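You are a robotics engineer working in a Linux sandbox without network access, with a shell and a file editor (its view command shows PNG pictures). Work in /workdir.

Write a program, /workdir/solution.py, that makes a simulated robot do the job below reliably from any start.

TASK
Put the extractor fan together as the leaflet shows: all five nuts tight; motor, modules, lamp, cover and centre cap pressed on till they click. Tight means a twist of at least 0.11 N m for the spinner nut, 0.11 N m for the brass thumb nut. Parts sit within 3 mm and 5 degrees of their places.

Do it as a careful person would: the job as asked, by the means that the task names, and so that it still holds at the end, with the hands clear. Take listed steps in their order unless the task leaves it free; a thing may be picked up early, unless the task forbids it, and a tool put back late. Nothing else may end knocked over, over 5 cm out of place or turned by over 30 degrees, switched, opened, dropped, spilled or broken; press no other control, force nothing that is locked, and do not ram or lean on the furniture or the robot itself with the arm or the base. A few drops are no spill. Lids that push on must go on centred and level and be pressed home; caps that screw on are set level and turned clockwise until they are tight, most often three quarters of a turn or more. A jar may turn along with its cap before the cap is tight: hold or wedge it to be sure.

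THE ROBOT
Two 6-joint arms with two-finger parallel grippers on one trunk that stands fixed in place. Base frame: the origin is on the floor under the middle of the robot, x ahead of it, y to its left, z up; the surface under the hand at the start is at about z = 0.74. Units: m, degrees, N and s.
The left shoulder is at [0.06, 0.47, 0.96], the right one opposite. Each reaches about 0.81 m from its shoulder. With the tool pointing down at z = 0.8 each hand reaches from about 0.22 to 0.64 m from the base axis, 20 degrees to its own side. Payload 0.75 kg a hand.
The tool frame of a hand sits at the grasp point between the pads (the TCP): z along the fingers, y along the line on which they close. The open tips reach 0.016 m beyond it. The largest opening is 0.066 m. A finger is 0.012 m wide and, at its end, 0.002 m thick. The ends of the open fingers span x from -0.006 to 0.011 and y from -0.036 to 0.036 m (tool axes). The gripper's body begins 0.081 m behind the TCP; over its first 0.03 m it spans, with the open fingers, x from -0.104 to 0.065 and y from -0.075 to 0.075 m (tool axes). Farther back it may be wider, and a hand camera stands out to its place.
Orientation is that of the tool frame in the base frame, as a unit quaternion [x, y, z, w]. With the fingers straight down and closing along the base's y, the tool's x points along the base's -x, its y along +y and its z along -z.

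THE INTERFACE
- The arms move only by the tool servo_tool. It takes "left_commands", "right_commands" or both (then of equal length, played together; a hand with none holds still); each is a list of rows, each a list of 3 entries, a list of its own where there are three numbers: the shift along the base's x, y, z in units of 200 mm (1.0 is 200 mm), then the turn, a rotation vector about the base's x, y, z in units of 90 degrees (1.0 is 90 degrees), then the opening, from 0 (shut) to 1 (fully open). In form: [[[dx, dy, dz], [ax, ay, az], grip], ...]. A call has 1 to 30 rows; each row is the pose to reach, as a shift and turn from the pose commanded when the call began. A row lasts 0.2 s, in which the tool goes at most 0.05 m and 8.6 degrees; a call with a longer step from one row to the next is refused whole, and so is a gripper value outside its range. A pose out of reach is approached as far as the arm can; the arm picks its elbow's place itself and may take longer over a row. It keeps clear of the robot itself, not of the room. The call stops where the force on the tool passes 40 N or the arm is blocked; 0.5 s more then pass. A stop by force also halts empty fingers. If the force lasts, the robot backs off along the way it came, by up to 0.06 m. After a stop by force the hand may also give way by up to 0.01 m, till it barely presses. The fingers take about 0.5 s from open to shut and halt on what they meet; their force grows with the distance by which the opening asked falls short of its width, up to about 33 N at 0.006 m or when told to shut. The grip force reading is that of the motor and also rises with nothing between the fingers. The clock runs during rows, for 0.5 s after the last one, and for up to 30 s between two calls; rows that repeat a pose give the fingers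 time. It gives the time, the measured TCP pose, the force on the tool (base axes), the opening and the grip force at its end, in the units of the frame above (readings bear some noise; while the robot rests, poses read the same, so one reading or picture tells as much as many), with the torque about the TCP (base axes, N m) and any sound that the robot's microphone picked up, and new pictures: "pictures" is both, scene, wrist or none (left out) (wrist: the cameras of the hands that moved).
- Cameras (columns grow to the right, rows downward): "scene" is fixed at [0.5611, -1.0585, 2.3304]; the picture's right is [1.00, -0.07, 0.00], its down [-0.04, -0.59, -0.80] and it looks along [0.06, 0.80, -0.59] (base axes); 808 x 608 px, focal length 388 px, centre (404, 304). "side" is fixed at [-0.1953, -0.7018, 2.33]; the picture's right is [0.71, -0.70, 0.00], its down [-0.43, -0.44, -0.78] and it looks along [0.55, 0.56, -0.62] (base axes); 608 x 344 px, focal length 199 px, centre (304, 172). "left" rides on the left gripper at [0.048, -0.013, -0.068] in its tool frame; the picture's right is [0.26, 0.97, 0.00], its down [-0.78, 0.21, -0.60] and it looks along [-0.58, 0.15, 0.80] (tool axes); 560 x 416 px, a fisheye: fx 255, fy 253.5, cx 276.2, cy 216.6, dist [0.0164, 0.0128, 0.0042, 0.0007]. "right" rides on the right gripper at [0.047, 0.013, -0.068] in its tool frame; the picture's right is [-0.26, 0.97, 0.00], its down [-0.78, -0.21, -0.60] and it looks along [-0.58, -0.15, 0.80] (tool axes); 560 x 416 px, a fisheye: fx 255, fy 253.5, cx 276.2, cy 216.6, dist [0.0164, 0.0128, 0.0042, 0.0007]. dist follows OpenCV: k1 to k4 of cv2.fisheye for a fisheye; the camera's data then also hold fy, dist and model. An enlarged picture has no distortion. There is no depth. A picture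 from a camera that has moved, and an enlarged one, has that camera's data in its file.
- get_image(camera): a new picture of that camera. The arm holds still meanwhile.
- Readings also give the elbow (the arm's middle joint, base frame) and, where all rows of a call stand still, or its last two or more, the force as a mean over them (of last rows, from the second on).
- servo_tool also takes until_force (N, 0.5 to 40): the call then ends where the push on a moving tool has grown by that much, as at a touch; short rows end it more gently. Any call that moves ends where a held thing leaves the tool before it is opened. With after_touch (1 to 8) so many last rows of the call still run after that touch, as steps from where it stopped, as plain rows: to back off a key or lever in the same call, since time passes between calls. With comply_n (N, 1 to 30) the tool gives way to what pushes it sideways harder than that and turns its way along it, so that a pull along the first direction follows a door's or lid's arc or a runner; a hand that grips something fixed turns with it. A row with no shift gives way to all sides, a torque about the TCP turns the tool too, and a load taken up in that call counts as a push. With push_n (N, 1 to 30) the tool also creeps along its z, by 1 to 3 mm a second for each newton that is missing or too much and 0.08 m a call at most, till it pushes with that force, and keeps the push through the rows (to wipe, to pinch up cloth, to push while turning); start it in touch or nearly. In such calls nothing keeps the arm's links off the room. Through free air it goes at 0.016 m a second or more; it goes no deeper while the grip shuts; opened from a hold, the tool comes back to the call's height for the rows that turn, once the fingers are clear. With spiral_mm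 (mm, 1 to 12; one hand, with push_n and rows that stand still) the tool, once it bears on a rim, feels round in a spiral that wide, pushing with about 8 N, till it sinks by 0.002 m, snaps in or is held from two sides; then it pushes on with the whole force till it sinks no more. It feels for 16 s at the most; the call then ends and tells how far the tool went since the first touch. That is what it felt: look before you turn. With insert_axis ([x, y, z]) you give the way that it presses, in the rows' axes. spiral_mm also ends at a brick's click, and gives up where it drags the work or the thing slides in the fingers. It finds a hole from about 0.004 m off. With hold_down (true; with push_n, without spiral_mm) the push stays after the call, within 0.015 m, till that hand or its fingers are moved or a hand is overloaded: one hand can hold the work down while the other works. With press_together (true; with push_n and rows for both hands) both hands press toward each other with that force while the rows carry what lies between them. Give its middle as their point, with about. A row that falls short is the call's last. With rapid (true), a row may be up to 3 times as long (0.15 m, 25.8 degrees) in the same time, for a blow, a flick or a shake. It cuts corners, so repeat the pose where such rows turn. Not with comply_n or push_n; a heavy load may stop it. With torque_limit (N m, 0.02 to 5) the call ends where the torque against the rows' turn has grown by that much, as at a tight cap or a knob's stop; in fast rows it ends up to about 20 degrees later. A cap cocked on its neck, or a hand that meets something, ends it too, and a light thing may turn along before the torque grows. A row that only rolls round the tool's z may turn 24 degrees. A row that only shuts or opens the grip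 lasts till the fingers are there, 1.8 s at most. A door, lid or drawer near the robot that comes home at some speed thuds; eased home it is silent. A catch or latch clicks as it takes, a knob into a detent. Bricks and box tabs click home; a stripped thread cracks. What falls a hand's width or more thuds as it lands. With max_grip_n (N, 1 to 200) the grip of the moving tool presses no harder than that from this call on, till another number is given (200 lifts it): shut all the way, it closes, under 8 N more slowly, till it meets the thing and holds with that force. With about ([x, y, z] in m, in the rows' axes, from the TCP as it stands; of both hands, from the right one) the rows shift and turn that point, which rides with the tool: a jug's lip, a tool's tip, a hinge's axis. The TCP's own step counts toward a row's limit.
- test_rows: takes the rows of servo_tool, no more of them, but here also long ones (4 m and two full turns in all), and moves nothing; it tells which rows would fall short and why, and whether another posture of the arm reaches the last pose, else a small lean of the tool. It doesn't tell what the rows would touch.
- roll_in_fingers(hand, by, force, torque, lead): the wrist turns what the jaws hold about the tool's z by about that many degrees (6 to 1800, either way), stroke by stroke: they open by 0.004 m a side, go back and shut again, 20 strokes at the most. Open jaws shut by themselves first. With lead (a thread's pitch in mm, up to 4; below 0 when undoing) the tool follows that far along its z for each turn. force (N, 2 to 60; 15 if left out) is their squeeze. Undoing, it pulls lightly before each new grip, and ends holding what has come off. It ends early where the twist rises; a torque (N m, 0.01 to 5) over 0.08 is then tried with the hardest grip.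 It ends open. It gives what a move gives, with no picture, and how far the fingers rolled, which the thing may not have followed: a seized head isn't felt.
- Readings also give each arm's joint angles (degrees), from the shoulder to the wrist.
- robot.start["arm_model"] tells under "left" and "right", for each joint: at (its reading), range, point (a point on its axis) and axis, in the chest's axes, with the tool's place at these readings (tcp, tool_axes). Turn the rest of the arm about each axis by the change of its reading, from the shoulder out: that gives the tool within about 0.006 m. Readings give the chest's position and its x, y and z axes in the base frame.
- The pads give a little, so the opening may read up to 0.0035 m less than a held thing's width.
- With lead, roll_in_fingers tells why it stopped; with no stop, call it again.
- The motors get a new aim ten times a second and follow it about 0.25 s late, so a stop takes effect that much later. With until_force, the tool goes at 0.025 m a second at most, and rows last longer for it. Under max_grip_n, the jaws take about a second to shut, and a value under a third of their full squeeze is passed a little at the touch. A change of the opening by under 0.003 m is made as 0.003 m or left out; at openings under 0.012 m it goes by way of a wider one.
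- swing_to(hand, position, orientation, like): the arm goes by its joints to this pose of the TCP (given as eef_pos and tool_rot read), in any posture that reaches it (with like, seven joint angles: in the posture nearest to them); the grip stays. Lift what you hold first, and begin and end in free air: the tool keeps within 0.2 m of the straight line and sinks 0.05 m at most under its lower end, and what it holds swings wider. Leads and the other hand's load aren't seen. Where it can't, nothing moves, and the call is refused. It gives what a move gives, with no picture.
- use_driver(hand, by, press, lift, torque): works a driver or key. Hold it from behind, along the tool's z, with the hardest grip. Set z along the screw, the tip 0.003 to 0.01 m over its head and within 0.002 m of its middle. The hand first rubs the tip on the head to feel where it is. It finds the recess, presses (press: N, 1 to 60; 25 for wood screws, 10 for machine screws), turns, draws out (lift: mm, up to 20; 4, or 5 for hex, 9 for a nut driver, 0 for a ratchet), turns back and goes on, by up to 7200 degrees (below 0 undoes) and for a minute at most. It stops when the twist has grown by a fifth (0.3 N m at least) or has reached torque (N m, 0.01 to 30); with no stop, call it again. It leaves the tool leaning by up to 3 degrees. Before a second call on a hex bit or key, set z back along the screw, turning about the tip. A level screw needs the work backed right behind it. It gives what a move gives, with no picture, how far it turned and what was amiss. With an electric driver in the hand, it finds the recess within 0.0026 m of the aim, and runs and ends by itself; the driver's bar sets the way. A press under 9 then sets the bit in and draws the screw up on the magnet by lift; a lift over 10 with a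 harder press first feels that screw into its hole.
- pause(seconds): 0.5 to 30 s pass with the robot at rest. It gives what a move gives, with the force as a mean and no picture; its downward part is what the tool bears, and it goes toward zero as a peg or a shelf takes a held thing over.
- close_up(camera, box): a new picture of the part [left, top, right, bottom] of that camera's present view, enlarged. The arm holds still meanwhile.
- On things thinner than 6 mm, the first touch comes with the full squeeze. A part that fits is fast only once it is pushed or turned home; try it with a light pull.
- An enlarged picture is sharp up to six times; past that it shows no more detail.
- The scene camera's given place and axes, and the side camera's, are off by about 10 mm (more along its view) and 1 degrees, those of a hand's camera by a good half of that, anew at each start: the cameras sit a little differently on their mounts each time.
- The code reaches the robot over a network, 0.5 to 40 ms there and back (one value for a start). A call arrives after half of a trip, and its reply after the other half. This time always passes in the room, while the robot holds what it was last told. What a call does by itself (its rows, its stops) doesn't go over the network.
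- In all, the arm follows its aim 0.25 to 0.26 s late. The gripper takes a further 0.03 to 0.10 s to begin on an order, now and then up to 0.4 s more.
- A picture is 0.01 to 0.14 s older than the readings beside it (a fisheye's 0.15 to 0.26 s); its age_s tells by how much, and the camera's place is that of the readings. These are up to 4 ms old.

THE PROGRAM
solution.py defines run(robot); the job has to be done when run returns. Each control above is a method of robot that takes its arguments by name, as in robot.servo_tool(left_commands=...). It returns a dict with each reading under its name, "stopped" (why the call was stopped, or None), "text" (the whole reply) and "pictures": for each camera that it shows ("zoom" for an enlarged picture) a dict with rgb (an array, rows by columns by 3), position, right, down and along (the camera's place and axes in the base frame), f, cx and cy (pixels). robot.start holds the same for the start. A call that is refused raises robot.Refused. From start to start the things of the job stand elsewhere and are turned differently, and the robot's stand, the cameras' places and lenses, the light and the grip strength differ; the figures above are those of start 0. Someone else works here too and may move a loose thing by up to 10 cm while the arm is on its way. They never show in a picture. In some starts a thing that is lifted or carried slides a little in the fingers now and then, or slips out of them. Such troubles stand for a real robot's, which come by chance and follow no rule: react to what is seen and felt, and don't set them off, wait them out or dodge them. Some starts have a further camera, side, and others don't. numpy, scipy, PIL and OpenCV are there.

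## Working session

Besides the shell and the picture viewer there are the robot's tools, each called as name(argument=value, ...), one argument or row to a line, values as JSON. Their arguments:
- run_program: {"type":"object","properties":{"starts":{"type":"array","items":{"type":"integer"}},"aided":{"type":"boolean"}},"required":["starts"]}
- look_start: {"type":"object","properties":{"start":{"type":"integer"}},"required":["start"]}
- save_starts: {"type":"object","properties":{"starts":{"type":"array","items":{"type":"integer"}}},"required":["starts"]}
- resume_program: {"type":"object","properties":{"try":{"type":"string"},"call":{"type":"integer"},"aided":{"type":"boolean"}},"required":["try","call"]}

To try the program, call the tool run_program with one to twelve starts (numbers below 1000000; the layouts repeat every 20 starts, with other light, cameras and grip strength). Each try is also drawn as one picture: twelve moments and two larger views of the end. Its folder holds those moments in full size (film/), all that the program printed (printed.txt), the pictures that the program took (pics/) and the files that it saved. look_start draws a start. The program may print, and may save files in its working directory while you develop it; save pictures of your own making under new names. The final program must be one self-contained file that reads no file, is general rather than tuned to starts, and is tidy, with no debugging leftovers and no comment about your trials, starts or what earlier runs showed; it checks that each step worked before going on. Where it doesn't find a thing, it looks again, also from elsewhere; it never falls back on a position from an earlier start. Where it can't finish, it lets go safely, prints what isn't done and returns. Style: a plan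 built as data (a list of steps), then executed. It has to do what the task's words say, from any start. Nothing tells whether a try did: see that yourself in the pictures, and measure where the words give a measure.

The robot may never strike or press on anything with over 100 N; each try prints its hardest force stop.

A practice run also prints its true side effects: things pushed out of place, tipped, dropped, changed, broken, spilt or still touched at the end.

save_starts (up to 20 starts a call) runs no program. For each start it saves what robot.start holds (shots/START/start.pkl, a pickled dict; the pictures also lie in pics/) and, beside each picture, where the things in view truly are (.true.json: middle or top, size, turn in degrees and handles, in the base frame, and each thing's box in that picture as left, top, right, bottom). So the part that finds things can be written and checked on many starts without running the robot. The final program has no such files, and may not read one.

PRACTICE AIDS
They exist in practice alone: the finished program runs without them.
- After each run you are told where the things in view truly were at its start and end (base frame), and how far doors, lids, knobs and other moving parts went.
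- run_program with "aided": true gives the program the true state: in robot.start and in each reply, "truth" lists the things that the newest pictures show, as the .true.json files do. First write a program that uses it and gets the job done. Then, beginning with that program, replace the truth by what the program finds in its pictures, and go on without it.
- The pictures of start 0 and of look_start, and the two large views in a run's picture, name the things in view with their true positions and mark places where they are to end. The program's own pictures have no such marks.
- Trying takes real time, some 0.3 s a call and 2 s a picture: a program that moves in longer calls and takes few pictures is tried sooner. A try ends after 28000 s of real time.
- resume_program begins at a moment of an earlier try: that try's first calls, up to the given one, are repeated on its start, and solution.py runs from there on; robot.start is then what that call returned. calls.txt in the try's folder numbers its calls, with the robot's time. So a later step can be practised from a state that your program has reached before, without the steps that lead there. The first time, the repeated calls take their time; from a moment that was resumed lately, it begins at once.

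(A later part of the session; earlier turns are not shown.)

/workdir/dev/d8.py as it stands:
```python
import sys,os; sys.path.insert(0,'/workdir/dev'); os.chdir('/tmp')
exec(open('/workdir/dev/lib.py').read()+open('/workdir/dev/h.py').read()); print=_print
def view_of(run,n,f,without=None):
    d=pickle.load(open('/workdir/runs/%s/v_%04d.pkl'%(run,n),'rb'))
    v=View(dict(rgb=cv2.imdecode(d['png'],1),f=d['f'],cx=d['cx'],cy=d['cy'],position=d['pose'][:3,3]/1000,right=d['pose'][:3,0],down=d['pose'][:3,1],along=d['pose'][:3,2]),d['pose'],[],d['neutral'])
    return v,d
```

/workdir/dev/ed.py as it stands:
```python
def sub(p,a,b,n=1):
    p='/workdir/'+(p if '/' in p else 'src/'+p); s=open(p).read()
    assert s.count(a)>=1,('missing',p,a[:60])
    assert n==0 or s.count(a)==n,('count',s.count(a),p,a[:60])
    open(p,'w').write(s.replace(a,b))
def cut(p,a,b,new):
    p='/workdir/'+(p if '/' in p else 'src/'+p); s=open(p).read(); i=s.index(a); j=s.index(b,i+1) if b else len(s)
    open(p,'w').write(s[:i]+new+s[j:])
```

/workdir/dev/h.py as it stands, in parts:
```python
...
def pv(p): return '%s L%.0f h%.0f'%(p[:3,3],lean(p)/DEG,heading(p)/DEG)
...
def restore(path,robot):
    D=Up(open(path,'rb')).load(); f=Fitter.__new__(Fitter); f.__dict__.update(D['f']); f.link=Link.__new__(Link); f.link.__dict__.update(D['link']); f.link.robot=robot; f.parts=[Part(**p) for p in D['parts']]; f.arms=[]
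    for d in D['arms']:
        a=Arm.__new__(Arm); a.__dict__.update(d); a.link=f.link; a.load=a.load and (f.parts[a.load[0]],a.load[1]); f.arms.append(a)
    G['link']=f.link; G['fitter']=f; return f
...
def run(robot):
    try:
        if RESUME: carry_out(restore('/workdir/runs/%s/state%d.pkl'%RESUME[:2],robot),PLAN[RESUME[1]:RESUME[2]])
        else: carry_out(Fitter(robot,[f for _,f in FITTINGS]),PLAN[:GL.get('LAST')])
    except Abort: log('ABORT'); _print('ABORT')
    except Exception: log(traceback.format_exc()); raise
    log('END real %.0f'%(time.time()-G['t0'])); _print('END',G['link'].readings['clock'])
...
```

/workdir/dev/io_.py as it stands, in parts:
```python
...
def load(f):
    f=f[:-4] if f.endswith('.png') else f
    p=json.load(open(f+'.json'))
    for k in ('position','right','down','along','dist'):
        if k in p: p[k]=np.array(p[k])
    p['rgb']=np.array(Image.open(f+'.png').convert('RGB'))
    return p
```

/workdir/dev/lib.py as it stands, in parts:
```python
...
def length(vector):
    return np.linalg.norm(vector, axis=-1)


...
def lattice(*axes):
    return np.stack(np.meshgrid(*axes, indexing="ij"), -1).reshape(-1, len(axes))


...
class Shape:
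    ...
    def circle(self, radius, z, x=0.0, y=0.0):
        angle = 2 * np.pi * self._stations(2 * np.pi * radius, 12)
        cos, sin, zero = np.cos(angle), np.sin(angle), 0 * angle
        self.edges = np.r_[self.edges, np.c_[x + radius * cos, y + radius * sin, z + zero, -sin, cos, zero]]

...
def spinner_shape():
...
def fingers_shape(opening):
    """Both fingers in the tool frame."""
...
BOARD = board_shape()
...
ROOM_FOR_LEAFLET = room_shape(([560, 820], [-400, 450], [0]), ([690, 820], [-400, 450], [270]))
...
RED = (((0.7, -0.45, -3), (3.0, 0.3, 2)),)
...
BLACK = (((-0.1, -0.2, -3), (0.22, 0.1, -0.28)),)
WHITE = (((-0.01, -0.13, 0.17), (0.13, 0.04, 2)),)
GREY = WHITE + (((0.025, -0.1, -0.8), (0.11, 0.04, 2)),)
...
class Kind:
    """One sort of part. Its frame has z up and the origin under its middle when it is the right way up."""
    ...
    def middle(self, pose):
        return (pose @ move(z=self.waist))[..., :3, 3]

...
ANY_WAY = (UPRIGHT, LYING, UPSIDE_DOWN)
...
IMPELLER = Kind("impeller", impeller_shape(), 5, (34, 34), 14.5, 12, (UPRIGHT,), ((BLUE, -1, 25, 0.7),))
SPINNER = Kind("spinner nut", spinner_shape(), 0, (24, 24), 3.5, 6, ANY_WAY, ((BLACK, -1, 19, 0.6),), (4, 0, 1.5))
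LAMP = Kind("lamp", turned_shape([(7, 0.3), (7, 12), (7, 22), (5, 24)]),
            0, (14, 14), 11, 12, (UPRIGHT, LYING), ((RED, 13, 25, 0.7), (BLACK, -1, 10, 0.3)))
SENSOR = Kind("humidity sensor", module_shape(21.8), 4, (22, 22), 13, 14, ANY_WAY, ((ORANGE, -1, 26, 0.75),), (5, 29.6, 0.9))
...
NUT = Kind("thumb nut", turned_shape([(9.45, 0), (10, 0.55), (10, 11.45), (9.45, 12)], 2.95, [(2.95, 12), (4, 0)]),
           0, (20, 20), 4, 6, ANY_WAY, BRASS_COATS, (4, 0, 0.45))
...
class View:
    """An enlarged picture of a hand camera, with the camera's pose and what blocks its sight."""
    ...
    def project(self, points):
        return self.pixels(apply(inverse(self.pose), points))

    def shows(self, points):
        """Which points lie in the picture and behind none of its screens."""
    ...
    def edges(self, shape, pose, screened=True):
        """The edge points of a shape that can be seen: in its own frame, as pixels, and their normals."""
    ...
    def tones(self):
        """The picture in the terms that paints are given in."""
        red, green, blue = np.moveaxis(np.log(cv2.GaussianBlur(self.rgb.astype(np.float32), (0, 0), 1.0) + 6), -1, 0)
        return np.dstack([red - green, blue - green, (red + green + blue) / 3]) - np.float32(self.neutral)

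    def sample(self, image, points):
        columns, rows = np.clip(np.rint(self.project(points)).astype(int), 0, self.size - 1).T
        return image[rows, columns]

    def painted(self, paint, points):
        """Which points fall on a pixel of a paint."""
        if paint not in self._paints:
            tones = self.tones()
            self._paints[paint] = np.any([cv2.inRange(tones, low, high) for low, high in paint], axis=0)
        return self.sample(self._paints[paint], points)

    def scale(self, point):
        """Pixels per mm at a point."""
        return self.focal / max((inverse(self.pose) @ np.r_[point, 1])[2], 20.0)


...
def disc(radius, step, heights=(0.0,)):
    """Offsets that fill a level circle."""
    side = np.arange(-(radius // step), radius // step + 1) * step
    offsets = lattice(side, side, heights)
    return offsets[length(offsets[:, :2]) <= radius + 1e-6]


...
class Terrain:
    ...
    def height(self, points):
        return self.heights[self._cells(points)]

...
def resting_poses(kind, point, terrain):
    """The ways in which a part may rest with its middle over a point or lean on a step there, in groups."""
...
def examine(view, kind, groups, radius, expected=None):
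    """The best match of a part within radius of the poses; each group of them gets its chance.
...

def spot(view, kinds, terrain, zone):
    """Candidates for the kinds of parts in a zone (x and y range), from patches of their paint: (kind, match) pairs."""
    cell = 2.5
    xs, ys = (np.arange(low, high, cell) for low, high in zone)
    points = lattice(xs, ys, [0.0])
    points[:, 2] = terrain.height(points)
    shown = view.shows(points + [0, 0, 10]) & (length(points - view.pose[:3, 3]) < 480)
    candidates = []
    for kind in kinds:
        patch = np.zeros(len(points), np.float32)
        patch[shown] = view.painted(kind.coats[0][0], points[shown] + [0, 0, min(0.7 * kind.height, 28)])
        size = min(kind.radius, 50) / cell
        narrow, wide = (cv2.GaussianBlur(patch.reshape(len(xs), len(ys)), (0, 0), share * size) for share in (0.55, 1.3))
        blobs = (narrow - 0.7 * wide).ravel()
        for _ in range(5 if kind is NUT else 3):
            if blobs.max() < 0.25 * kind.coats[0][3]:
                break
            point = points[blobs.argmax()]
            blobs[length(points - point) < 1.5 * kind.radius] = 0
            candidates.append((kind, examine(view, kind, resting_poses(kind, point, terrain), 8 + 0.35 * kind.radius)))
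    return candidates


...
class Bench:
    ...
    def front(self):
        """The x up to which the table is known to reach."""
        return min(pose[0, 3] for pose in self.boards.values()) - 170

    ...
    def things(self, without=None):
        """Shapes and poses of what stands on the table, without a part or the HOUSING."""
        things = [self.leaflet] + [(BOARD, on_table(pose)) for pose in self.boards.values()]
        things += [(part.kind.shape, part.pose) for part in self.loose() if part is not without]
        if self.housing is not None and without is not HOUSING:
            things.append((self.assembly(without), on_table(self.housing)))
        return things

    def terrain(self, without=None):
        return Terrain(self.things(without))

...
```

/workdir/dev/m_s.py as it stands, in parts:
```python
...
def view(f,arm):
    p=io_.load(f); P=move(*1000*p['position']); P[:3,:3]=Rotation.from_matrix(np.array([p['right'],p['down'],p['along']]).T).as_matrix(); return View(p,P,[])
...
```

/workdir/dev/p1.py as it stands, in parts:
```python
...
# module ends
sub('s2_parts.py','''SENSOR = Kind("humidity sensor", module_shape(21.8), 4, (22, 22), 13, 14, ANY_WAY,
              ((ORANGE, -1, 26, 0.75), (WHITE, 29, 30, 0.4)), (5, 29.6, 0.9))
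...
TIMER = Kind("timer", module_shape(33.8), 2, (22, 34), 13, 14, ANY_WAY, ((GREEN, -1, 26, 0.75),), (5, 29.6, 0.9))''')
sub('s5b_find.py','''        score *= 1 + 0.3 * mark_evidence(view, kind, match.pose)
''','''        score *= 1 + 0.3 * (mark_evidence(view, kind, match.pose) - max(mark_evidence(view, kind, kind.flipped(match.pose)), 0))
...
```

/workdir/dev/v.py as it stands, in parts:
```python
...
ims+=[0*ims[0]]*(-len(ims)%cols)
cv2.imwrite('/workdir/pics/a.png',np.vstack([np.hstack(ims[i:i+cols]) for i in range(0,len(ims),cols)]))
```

```bash
cd /workdir/dev; cat > off.py <<'EOF'
"""offline helpers: load state and views of a run"""
import os,sys,pickle,glob
os.makedirs('/tmp/off',exist_ok=True); os.chdir('/tmp/off')
exec(open('/workdir/dev/lib.py').read()); _rate,_examine=rate,examine
exec(open('/workdir/dev/h.py').read())
print=_print; rate,examine=_rate,_examine
def view_of(run,n,f=None,without=None):
    d=pickle.load(open('/workdir/runs/%s/v_%04d.pkl'%(run,n),'rb'))
    v=View(dict(rgb=cv2.imdecode(d['png'],1),f=d['f'],cx=d['cx'],cy=d['cy']),d['pose'],[(fingers_shape(d['width']),d['tool'])],d['neutral'])
    if f: v.screens+=[(s,p) for s,p in f.things(without) if s not in (BOARD,ROOM_FOR_LEAFLET)]
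    return v
def st(run,i): return restore('/workdir/runs/%s/state%d.pkl'%(run,i),None)
def draw(v,items):
    im=v.rgb.copy()
    for shape,pose in items:
        for p in v.edges(shape,pose)[1]: cv2.circle(im,tuple(int(c) for c in np.rint(p*16)),10,(255,0,255),-1,cv2.LINE_AA,4)
    return im
def crop(v,im,point,r):
    c=v.project(np.array([point]))[0]; h=r*v.scale(np.array(point)); return cv2.getRectSubPix(im,(int(2*h),int(2*h)),tuple(float(x) for x in c))
def sheet(ims,cols,size,out='/workdir/pics/a.png'):
    ims=[cv2.resize(m,(size,size),interpolation=cv2.INTER_AREA if m.shape[0]>size else cv2.INTER_CUBIC) for m in ims]; ims+=[0*ims[0]]*(-len(ims)%cols)
    if os.path.exists(out): os.remove(out)
    cv2.imwrite(out,np.vstack([np.hstack(ims[i:i+cols]) for i in range(0,len(ims),cols)])[...,::-1])
EOF
cat > d9.py <<'EOF'
exec(open('/workdir/dev/off.py').read())
f=st('052_start30',5); ground=f.terrain(); print('front',f.front(),[pv(b) for b in f.boards.values()])
ims=[]
for n in (52,54,56,58,60,67,69,71):
    v=view_of('052_start30',n,f)
    c=spot(v,[SPINNER],ground,((f.front()-10,600),(-100,400)))
    print(n,[('%.2f'%m.score,pv(m.pose)) for k,m in c])
    p=np.array([295,90,749.])
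    if v.shows(p[None])[0]:
        m=examine(v,SPINNER,resting_poses(SPINNER,p,ground),14); print('   direct %.2f'%m.score,pv(m.pose)); ims+= [crop(v,v.rgb,p,50),crop(v,draw(v,[(SPINNER.shape,m.pose)]),p,50)]
sheet(ims,4,300)
EOF
python3 d9.py
python3 - <<'EOF'
import json,glob
for s in range(20):
    T={}
    for f in glob.glob('/workdir/shots/%d/pics/*.true.json'%s):
        for t in json.load(open(f))['things']: T[(t['name'],tuple(t['centre']))]=t
    P=[t for t in T.values() if max(t['size'])<0.14]
    B=[t for t in T.values() if 'board' in t['name'] or 'mat' in t['name']]
    m=min(P,key=lambda t:t['centre'][0]); print(s,m['name'],m['centre'],[(b['name'],b['centre'],b['yaw']) for b in B])
EOF
```

```text
front 223.31327349477993 ['[418.2 246.8 740. ] L0 h85', '[ 393.3 -378.2  740. ] L0 h90']
52 [('0.45', '[555.9 272.  761. ] L89 h-128'), ('0.31', '[370.5 152.3 760.7] L90 h6'), ('0.34', '[354.8 152.5 765.8] L176 h129')]
   direct 0.48 [294.6  90.  757. ] L177 h21
54 [('0.47', '[561.2 265.5 761.2] L88 h-138'), ('0.38', '[397.3 376.7 748.1] L1 h0'), ('0.27', '[362.7 379.8 766.9] L179 h-176')]
56 [('0.19', '[364.7 143.1 761. ] L93 h-23'), ('0.18', '[368.7 137.1 761.3] L93 h-129'), ('0.38', '[554.2 250.7 743.8] L18 h-14')]
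58 [('0.30', '[354.5 166.6 761.5] L91 h-18'), ('0.22', '[370.4 143.4 761.3] L91 h-15'), ('0.42', '[314.7 -26.6 764.4] L90 h177')]
   direct 0.79 [294.4  90.5 757.5] L176 h33
60 [('0.35', '[543.2 281.  749. ] L6 h-0'), ('0.38', '[553.8 331.1 761.4] L89 h-14'), ('0.31', '[516.5 314.4 760.7] L91 h47')]
67 []
69 []
71 []
0 brass centre cap [0.303, -0.175, 0.752] [('fan fittings board', [0.433, -0.327, 0.744], -93.0), ('fan parts board', [0.435, 0.319, 0.744], -93.0)]
1 fan motor [0.291, 0.211, 0.78] [('fan fittings board', [0.422, -0.414, 0.744], -86.0), ('fan parts board', [0.398, 0.258, 0.744], -90.0)]
2 fan motor [0.302, 0.283, 0.78] [('fan fittings board', [0.41, -0.233, 0.744], -94.0), ('fan parts board', [0.413, 0.414, 0.744], -89.0)]
3 pilot lamp [0.289, -0.25, 0.761] [('fan fittings board', [0.438, -0.315, 0.744], -86.0), ('fan parts board', [0.447, 0.324, 0.744], -89.0)]
4 spinner nut [0.276, 0.319, 0.753] [('fan fittings board', [0.419, -0.159, 0.744], -87.0), ('fan parts board', [0.413, 0.464, 0.744], -90.0)]
5 fan motor [0.306, 0.229, 0.78] [('fan fittings board', [0.417, -0.329, 0.744], -92.0), ('fan parts board', [0.416, 0.317, 0.744], -97.0)]
6 fan motor [0.305, 0.214, 0.78] [('fan fittings board', [0.418, -0.327, 0.744], -90.0), ('fan parts board', [0.424, 0.304, 0.744], -97.0)]
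7 fan motor [0.31, 0.234, 0.78] [('fan parts board', [0.429, 0.337, 0.744], -100.0), ('fan fittings board', [0.429, -0.314, 0.744], -98.0)]
8 pilot lamp [0.269, -0.169, 0.761] [('fan parts board', [0.421, 0.409, 0.744], -88.0), ('fan fittings board', [0.411, -0.216, 0.744], -89.0)]
9 timer module [0.318, -0.391, 0.764] [('fan fittings board', [0.458, -0.274, 0.744], -95.0)]
10 spinner nut [0.302, 0.098, 0.749] [('fan fittings board', [0.407, -0.369, 0.744], -90.0), ('fan parts board', [0.423, 0.256, 0.744], -94.0)]
11 terminal cover [0.312, -0.449, 0.765] [('fan parts board', [0.402, 0.313, 0.744], -90.0), ('fan fittings board', [0.431, -0.32, 0.744], -100.0)]
12 spinner nut [0.311, 0.179, 0.758] [('fan fittings board', [0.428, -0.318, 0.744], -93.0), ('fan parts board', [0.426, 0.297, 0.744], -96.0)]
13 timer module [0.304, -0.348, 0.764] [('fan fittings board', [0.419, -0.333, 0.744], -87.0), ('fan parts board', [0.438, 0.279, 0.744], -89.0)]
14 impeller [0.317, 0.353, 0.761] [('fan parts board', [0.424, 0.273, 0.744], -79.0), ('fan fittings board', [0.428, -0.323, 0.744], -90.0)]
15 pilot lamp [0.27, -0.509, 0.761] [('fan parts board', [0.433, 0.191, 0.744], -85.0), ('fan fittings board', [0.421, -0.418, 0.744], -93.0)]
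16 terminal cover [0.321, -0.412, 0.767] [('fan fittings board', [0.389, -0.282, 0.744], -89.0), ('fan parts board', [0.383, 0.397, 0.744], -88.0)]
17 fan motor [0.274, 0.333, 0.78] [('fan parts board', [0.362, 0.423, 0.744], -93.0), ('fan fittings board', [0.373, -0.222, 0.744], -88.0)]
18 spinner nut [0.299, 0.491, 0.758] [('fan fittings board', [0.425, -0.29, 0.744], -91.0), ('fan parts board', [0.424, 0.36, 0.744], -90.0)]
19 brass thumb nut [0.3, -0.343, 0.755] [('fan fittings board', [0.427, -0.357, 0.744], -96.0), ('fan parts board', [0.424, 0.33, 0.744], -97.0)]
```

```bash
cd /workdir/dev; cat > d9.py <<'EOF'
exec(open('/workdir/dev/off.py').read())
ims=[]
for run,ns,p in (('052_start30',(52,58),(295,90,749.)),('052_start35',(52,),(486,57,755.)),('052_start20',(52,54),(534,189,758.))):
  f=st(run,5); ground=f.terrain()
  for n in ns:
    v=view_of(run,n,f); t=v.tones()
    m=np.any([cv2.inRange(t,lo,hi) for lo,hi in BLACK],axis=0)
    im=v.rgb.copy(); im[m]=(255,0,255); ims+=[v.rgb,im]
    P=np.array(p)+disc(9,3.0); print(run,n,np.percentile(v.sample(t,P),[10,50,90],axis=0).T.round(2).tolist())
sheet(ims,4,450)
EOF
python3 d9.py
```

```text
052_start30 52 [[0.01, 0.03, 0.14], [-0.09, 0.01, 0.02], [-1.78, -0.26, -0.11]]
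052_start30 58 [[0.03, 0.04, 0.07], [-0.05, -0.01, 0.01], [-1.38, -0.22, -0.18]]
052_start35 52 [[0.05, 0.06, 0.07], [-0.04, -0.02, -0.0], [-0.98, -0.48, -0.15]]Traceback (most recent call last):
  File "/workdir/dev/d9.py", line 6, in <module>
    v=view_of(run,n,f); t=v.tones()
  File "<string>", line 8, in view_of
FileNotFoundError: [Errno 2] No such file or directory: '/workdir/runs/052_start20/v_0052.pkl'
```

View /workdir/pics/a.png

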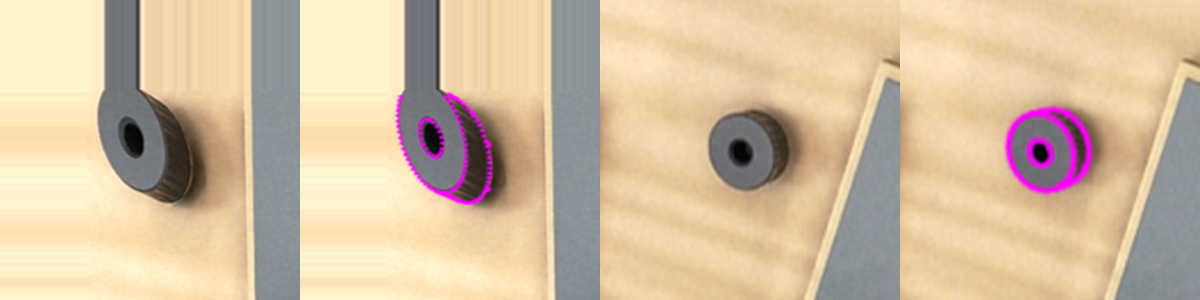

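```bash
cd /workdir/dev; cat > d9.py <<'EOF'
exec(open('/workdir/dev/off.py').read())
ims=[]
for run,ns,p in (('052_start30',(52,58),(295,90,757.)),('052_start35',(52,),(486,57,765.))):
  f=st(run,5); ground=f.terrain()
  for n in ns:
    v=view_of(run,n,f); t=v.tones()
    ims+=[v.rgb]
    for top in (-0.28,-0.14):
        m=cv2.inRange(t,(-0.1,-0.2,-3),(0.22,0.1,top))>0
        im=v.rgb.copy(); im[m]=(255,0,255); ims+=[im]
sheet(ims,3,450)
EOF
python3 d9.py
```

```text
(no output)
```

View /workdir/pics/a.png

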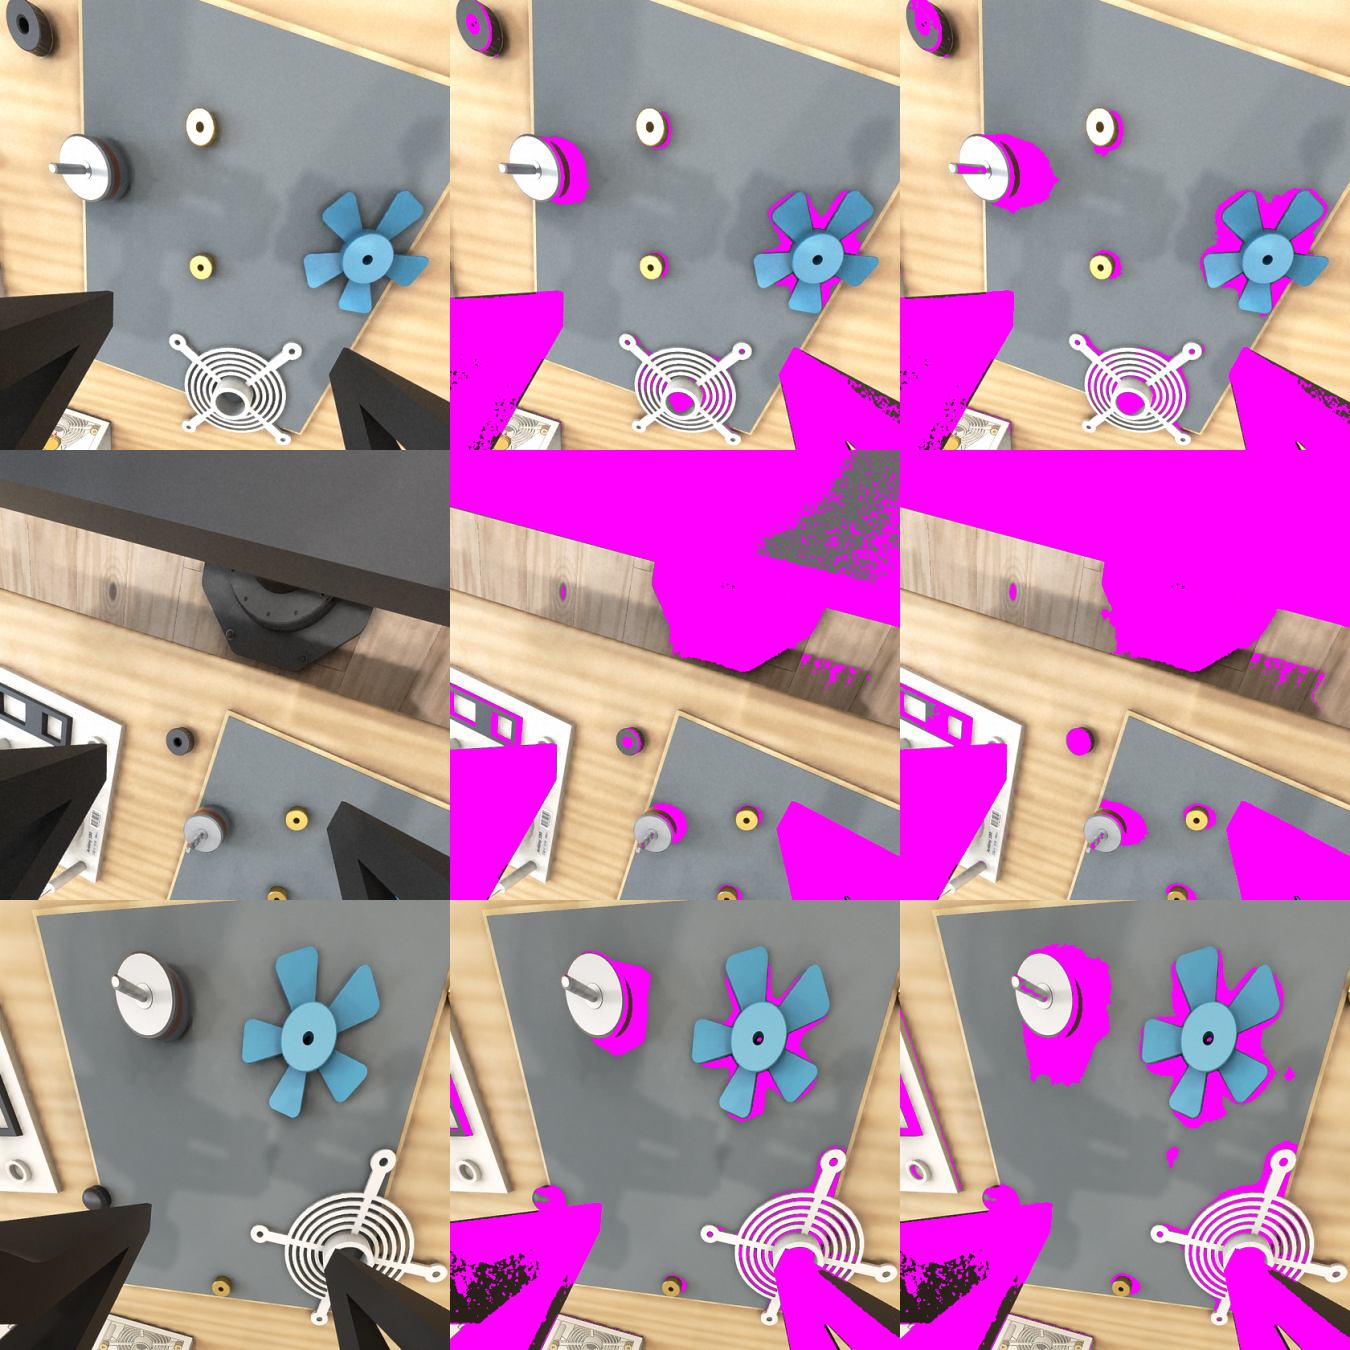

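```bash
cd /workdir; awk '/== 14/,/== 16/' runs/052_start20/log.txt | cut -c1-200 | head -120
```

```text
 333  501 == 14 put the grille on (real 887 s, cpu 53)
 333  501   hold left pitch 0 lean 0 w 42.0  0.0s
 336  508   loose grille 0.77 (other way 0.00) [478.8 333.3 749.3] L0 h87 moved [-0.4 -0.5  0.4]
 336  508   hold left pitch 0 lean 0 w 42.0  0.1s
 339  513    settle True [ 0.7 -0.3 -0.8] F 4.1 n 2
 340  514   grab miss [ 0.1 -0.4 -0.6] w 40.9
 342  519   housing 0.63 [ 0.9 -0.7  0. ] [ 0.   0.  -0.3]
 342  519   held 0.64 [ 1.8  0.  25.7] L0.3 slid [0.4 0.1 0.1] [0.2 0.1 0. ] w 40.9
 346  523    settle True [-0.1 -0.5 -1.6] F 5.1 n 3
 354  530    descend [-0.3  0.2  1.2] F 12.7/11.0 n 8
 354  530    descend [-0.3  0.2 -3.8] F 12.7/11.0 n 0
 354  530   inserted [ 0.2 -0.2  3.8] L0 h0
 354  530 ## grille: the grille did not go in; trying again
 357  534   housing 0.63 [-0.1 -0.   0. ] [-0.  0. -0.]
 357  534   held 0.66 [ 1.5 -0.1 29. ] L0.5 slid [-0.2 -0.1  3.3] [ 0.2 -0.4  0.5] w 40.9
 362  539    settle True [-0.5 -0.2  0.1] F 4.2 n 4
 369  545    descend [-0.2 -0.4  4. ] F 5.1/10.8 n 7
 373  549    descend [-0.6 -0.7 -0.5] F 14.4/10.8 n 4
 373  549   inserted [0.6 0.6 0.5] L0 h0
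 376  552   housing 0.57 [-0.   0.2  0. ] [0.  0.  0.1]
 376  552   seated 0.74 [0.2 0.6 0.7] L0 h-0
 376  552 ## done: put the grille on
 376  552 == 15 tighten thumb nut 1 (real 990 s, cpu 56)
 376  552   hold left pitch 0 lean 0 w 20.0  0.1s
 378  555   loose thumb nut 0.72 (other way 0.40) [346.4 286.5 748.7] L0 h-0 moved [-0.7 -0.2  0.5]
 378  555   hold left pitch 0 lean 0 w 20.0  0.1s
 382  560    settle True [-0.8  0.1 -1.2] F 4.8 n 3
 383  562   grab miss [-0.3  0.5 -0.9] w 18.9
 385  565   housing 0.63 [-0.3  0.7 -0. ] [-0.1 -0.1 -0. ]
 385  565   held 0.73 [ 1.   0.1 21.2] L0.9 slid [-0.1  0.1  0.3] [-0.4  0.8  0. ] w 18.9
 393  573    settle False [-0.8  0.9  1.4] F 4.1 n 7
 398  577    descend [-0.  -0.4 -5. ] F 12.7/11.4 n 5
 398  577   inserted [0.3 0.2 5. ] L0 h-0
 400  583    roll None 159 [-1.3 -0.7  5.1] F 7.8 M 0.08 w 18.9
 404  587    centre [ 0.1  0.3 -1.5] -> [-0.2 -0.4 -0.1] n 2
 406  590   housing 0.58 [-0.7  0.3  0. ] [0.  0.  0.2]
 407  591    centre [ 1.4 -0.3  0.5] -> [ 0.2 -0.8  0.5] n 1
 410  599    roll None 159 [-3.5 -1.6  2.3] F 7.7 M 0.04 w 18.9
 414  604   housing 0.61 [-5.1  3.1  0. ] [-0.   0.   2.2]
 416  607    centre [0.6 1.4 0.4] -> [-0.1  0.5  0.5] n 2
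 419  613    roll None 159 [-2.8 -0.1  1.4] F 9.8 M 0.06 w 18.9
 423  618   housing 0.58 [-1.8  0.5  0. ] [ 0.   0.  -0.6]
 425  620    centre [1.  1.3 0.4] -> [-0.1  1.2  0.6] n 2
 428  627    roll None 160 [-1.2 -1.1  0.5] F 8.3 M -0.03 w 18.7
 432  632   housing 0.60 [-0.1 -0.9 -0. ] [ 0. -0.  0.]
 434  634    centre [-0.2  1.3  0.6] -> [-0.2  1.2  0.6] n 2
 437  641    roll None 159 [-1.4  0.2  0. ] F 3.4 M 0.08 w 18.3
 441  646   housing 0.60 [-0.1 -1.1  0. ] [-0.   0.  -0.8]
 442  647    centre [-0.2  1.6  0.4] -> [0.  1.3 0.2] n 1
 445  653    roll None 159 [-0.6  0.1 -0.6] F 5.9 M 0.08 w 18.3
 449  658   housing 0.62 [-0.9 -0.3 -0. ] [ 0.  -0.  -0.1]
 450  659    centre [-0.2  2.7  0.4] -> [-0.1  1.1  0.1] n 1
 453  665    > servo_tool  stopped in row 15 (left hand): the torque grew by the amount asked; the commanded pose is now the measured one
 454  666    roll the torque grew 138 [-0.6  2.9 -1.6] F 0.6 M 0.07 w 17.6
 457  668    centre [-5.6  1.2  1.8] -> [-1.7  0.7  1.4] n 1
 459  672   housing 0.61 [-2.4 -2.1  0.1] [-0.   0.  -0.2]
 460  673    centre [0.  5.  1.6] -> [-0.7  1.   1.7] n 1
 463  678    roll None -113 [-3.4  3.7 -3.2] F 8.4 M 0.1 w 19.1
 466  681    centre [-2.3 -2.6  3.1] -> [ 0.  -1.6  0.7] n 1
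 468  682   housing 0.62 [ 0.8 -1.2 -0.1] [ 0.  -0.  -1.1]
 471  688    > servo_tool  stopped in row 9 (left hand): the held thing left the tool; the commanded pose is now the measured one
 472  689    roll left the tool 10 [-0.6 -3.8 -1.4] F -2.6 M -0.02 w 11.5
 475  692    centre [ 5.1 -2.6  1.1] -> [ 1.3 -0.7  1.1] n 1
 477  694   housing 0.25 [-1.8 -8.2 -0. ] [ 0.  -0.  -5.5]
 479  697    centre [-1.7  6.   0.4] -> [0.4 1.2 0.1] n 2
 480  698 ## thumb nut: the thumb nut was not there to be gripped again; trying again
 484  706   housing 0.70 [-14.  -23.7   0.1] [ 0.  -0.1 -1.9]
 486  709   housing 0.59 [ 0.5  1.2 -0. ] [-0.1  0.1  0.2]
 486  709   seated 0.75 [-0.3 -0.6  0.9] L0 h0
 490  718    settle False [ 1.2 -1.8  0.6] F 3.6 n 2
 492  719   housing 0.60 [-2.4  2.7 -0.1] [ 0.  -0.   2.1]
 493  721    centre [0.1 1.7 0.5] -> [ 0.1 -0.1  1. ] n 1
 496  726    roll None -113 [-5.6  4.9 -1.2] F 4.6 M 0.3 w 18.9
 499  729    centre [-3.3 -5.8  2. ] -> [-0.5 -0.6  1.5] n 1
 501  730   housing 0.61 [-1.6  1.  -0. ] [-0.  0.  1.]
 503  732    centre [-2.5  1.   1.5] -> [-0.6  0.5  1.4] n 2
 506  735    > servo_tool  stopped in row 2 (left hand): the torque grew by the amount asked; the commanded pose is now the measured one
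 507  736    roll the torque grew -153 [-2.8  0.  -1.4] F -0.6 M 0.19 w 18.5
 511  738   housing 0.60 [ 1.6 -2.9  0. ] [-0.   0.  -1.6]
 514  743    > servo_tool  stopped in row 6 (left hand): the torque grew by the amount asked; the commanded pose is now the measured one
 515  744    roll the torque grew -122 [-5.1  3.9 -1.8] F 0.1 M 0.01 w 19.1
 518  746   housing 0.64 [ 1.5 -2.  -0.1] [ 0.  -0.  -1.4]
 518  746   seated 0.76 [ 0.1 -0.  -0.4] L0 h0
 518  746 ## done: tighten thumb nut 1
 518  746 == 16 tighten thumb nut 2 (real 1475 s, cpu 64)
```

```bash
cd /workdir; grep -n "##" runs/052_start20/log.txt | cut -c1-150; awk '/== 12/,/== 13/' runs/052_start34/log.txt | cut -c1-200 | head -70
```

```text
13:  22   37 ## done: calibrate the left arm
16:  24   44 ## done: find the leaflet
19:  26   47 ## done: find the left board
33:  46   82 ## done: calibrate the right arm
36:  48   86 ## done: find the right board
63:  74  150 ## done: find the parts
70:  85  175 ## done: bring the housing within reach
85: 118  216 ## done: press the motor in
100: 146  250 ## done: put the impeller on
137: 229  372 ## done: tighten the spinner nut
151: 255  406 ## done: press the lamp in
165: 282  437 ## done: press the humidity sensor in
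179: 306  468 ## done: press the timer in
193: 333  501 ## done: press the cover on
206: 354  530 ## grille: the grille did not go in; trying again
215: 376  552 ## done: put the grille on
259: 480  698 ## thumb nut: the thumb nut was not there to be gripped again; trying again
277: 518  746 ## done: tighten thumb nut 1
335: 662  959 ## done: tighten thumb nut 2
376: 753 1105 ## done: tighten thumb nut 3
421: 861 1260 ## done: tighten thumb nut 4
435: 884 1289 ## done: press the centre cap on
 374  585 == 12 press the timer in (real 991 s, cpu 62)
 377  593   loose timer 0.67 (other way 0.52) [ 509.1 -479.3  750.5] L90 h107 moved [-2.5  0.4  1.7]
 377  593   hold right pitch 52 lean 38 w 34.0 relay [ 387.6 -240.   748.9] L0 h120 1.2s
 379  600   loose timer 0.62 (other way 0.55) [ 508.6 -479.   750.2] L90 h107 moved [-0.6  0.3 -0.3]
 379  600   hold right pitch 52 lean 38 w 34.0 relay [ 387.6 -240.   748.9] L0 h120 1.4s
 382  606    settle True [ 0.  -0.5 -0.4] F 4.2 n 2
 385  610 ## timer: the right hand missed its hold; trying again
 389  618   loose timer 0.02 (other way 0.02) [ 505.4 -479.2  750.8] L91 h179 moved [ 6.8 12.9  0.6]
 391  624   scores timer 0.69
 391  624   part timer [ 414.9 -494.2  751.3] L90 h99
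 393  628   loose timer 0.65 (other way 0.48) [ 416.1 -494.   750.7] L90 h104 moved [ 1.2  0.2 -0.6]
 393  628   hold right pitch 52 lean 38 w 34.0 relay [ 387.6 -240.   748.9] L0 h120 1.2s
 395  635   loose timer 0.61 (other way 0.56) [ 416.  -493.8  750.2] L90 h103 moved [-0.1  0.2 -0.4]
 395  635   hold right pitch 52 lean 38 w 34.0 relay [ 387.6 -240.   748.9] L0 h120 1.2s
 399  641    settle True [ 0.4 -0.8  0.3] F 2.7 n 3
 400  642   grab miss [ 1.5 -1.   0.6] w 32.8
 409  657    descend [-1.2  0.3  0. ] F 12.6/11.3 n 6
 411  659   hold right pitch 0 lean 0 w 34.0  0.0s
 413  664   loose timer 0.87 (other way 0.43) [ 388.8 -240.6  748.8] L1 h120 moved [-0.2 -0.3 -0.1]
 413  664   hold right pitch 0 lean 0 w 34.0  0.0s
 418  670    settle False [1.4 0.2 0.6] F 4.2 n 4
 419  671   grab miss [ 0.3 -0.3  0.8] w 32.8
 421  674   housing 0.52 [-0.4 -0.4  0. ] [ 0.  -0.   0.1]
 421  674   held 0.63 [ 0.1  0.1 28.8] L0.7 slid [-0.3  0.   0.6] [-0.2 -0.7  0.3] w 32.8
 427  681    settle True [-0.1  0.4 -0.6] F 4.2 n 5
 433  686    descend [-0.1  0.2 -4.1] F 16.3/11.1 n 6
 433  686   inserted [-0.2 -0.1  4.1] L0 h-0
 435  688    > servo_tool snap 
 435  688   press True F 10.5 moved [ 0.1 -0.3 -5.1]
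 437  691 ## done: press the timer in
 437  691 == 13 press the cover on (real 1155 s, cpu 73)
```

```bash
cd /workdir/dev; cat ed.py; cp lib.py /tmp/lib_052.py; cat > /tmp/e.py <<'EOF'
from ed import *
sub('s2_parts','''WHITE = (((-0.01''','''SHINING_BLACK = (((-0.1, -0.2, -3), (0.22, 0.1, -0.12)), ((0.025, -0.1, -0.12), (0.14, 0.05, 0.12)))
WHITE = (((-0.01''')
sub('s2_parts','''SPINNER = Kind("spinner nut", spinner_shape(), 0, (24, 24), 3.5, 6, ANY_WAY, ((BLACK, -1, 19, 0.6),), (4, 0, 1.5))''',
'''SPINNER = Kind("spinner nut", spinner_shape(), 0, (24, 24), 3.5, 6, ANY_WAY,
               ((BLACK, -1, 19, 0.1), (SHINING_BLACK, -1, 19, 0.75)), (4, 0, 1.5))''')
sub('s2_parts','''((RED, 13, 25, 0.7), (BLACK, -1, 10, 0.3)))''','''((RED, 13, 25, 0.7),))''')
cut('s5b_find','def spot(','    return candidates','''def spot(view, kinds, terrain, zone, known):
    """Candidates for the kinds of parts in a zone (x and y range), from patches of their paint: (kind, match) pairs.

    The places of the known parts, with their shadows, are left out.
    """
    cell = 2.5
    xs, ys = (np.arange(low, high, cell) for low, high in zone)
    points = lattice(xs, ys, [0.0])
    points[:, 2] = terrain.height(points)
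    shown = view.shows(points + [0, 0, 10]) & (length(points - view.pose[:3, 3]) < 480)
    for part in known:
        shown &= length((points - part.kind.middle(part.pose))[:, :2]) > part.kind.core + 4
    candidates = []
    for kind in kinds:
        patch = np.zeros(len(points), np.float32)
        tops = points[shown] + [0, 0, min(0.7 * kind.height, 28)]
        patch[shown] = np.mean([view.painted(paint, tops) for paint, *_ in kind.coats], axis=0)
        size = min(kind.radius, 50) / cell
        narrow, wide = (cv2.GaussianBlur(patch.reshape(len(xs), len(ys)), (0, 0), share * size) for share in (0.55, 1.3))
        blobs = (narrow - 0.7 * wide).ravel()
        for _ in range(6 if kind in (NUT, SPINNER) else 3):
            if blobs.max() < 0.08:
                break
            point = points[blobs.argmax()]
            blobs[length(points - point) < 1.5 * kind.radius] = 0
            candidates.append((kind, examine(view, kind, resting_poses(kind, point, terrain), 8 + 0.35 * kind.radius)))
''')
EOF
PYTHONPATH=. python3 /tmp/e.py; sed -n 85,120p ../src/s5b_find.py
```

```text
def sub(p,a,b,n=1):
    p='/workdir/'+(p if '/' in p else 'src/'+p); s=open(p).read()
    assert s.count(a)>=1,('missing',p,a[:60])
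    assert n==0 or s.count(a)==n,('count',s.count(a),p,a[:60])
    open(p,'w').write(s.replace(a,b))
def cut(p,a,b,new):
    p='/workdir/'+(p if '/' in p else 'src/'+p); s=open(p).read(); i=s.index(a); j=s.index(b,i+1) if b else len(s)
    open(p,'w').write(s[:i]+new+s[j:])
            best = max(best, fitted(kind.flipped(best.pose), 1.0), key=worth)
    return best


def spot(view, kinds, terrain, zone):
    """Candidates for the kinds of parts in a zone (x and y range), from patches of their paint: (kind, match) pairs."""
    cell = 2.5
    xs, ys = (np.arange(low, high, cell) for low, high in zone)
    points = lattice(xs, ys, [0.0])
    points[:, 2] = terrain.height(points)
    shown = view.shows(points + [0, 0, 10]) & (length(points - view.pose[:3, 3]) < 480)
    candidates = []
    for kind in kinds:
        patch = np.zeros(len(points), np.float32)
        patch[shown] = view.painted(kind.coats[0][0], points[shown] + [0, 0, min(0.7 * kind.height, 28)])
        size = min(kind.radius, 50) / cell
        narrow, wide = (cv2.GaussianBlur(patch.reshape(len(xs), len(ys)), (0, 0), share * size) for share in (0.55, 1.3))
        blobs = (narrow - 0.7 * wide).ravel()
        for _ in range(5 if kind is NUT else 3):
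            if blobs.max() < 0.25 * kind.coats[0][3]:
                break
            point = points[blobs.argmax()]
            blobs[length(points - point) < 1.5 * kind.radius] = 0
            candidates.append((kind, examine(view, kind, resting_poses(kind, point, terrain), 8 + 0.35 * kind.radius)))
    return candidates

Traceback (most recent call last):
  File "/tmp/e.py", line 2, in <module>
    sub('s2_parts','''WHITE = (((-0.01''','''SHINING_BLACK = (((-0.1, -0.2, -3), (0.22, 0.1, -0.12)), ((0.025, -0.1, -0.12), (0.14, 0.05, 0.12)))
    ~~~^^^^^^^^^^^^^^^^^^^^^^^^^^^^^^^^^^^^^^^^^^^^^^^^^^^^^^^^^^^^^^^^^^^^^^^^^^^^^^^^^^^^^^^^^^^^^^^^^^^^^^^^^^^^^^^^^^^^^^^^^^^^^^^^^^^^^^^^^^
  File "/workdir/dev/ed.py", line 2, in sub
    p='/workdir/'+(p if '/' in p else 'src/'+p); s=open(p).read()
                                                   ~~~~^^^
FileNotFoundError: [Errno 2] No such file or directory: '/workdir/src/s2_parts'
```

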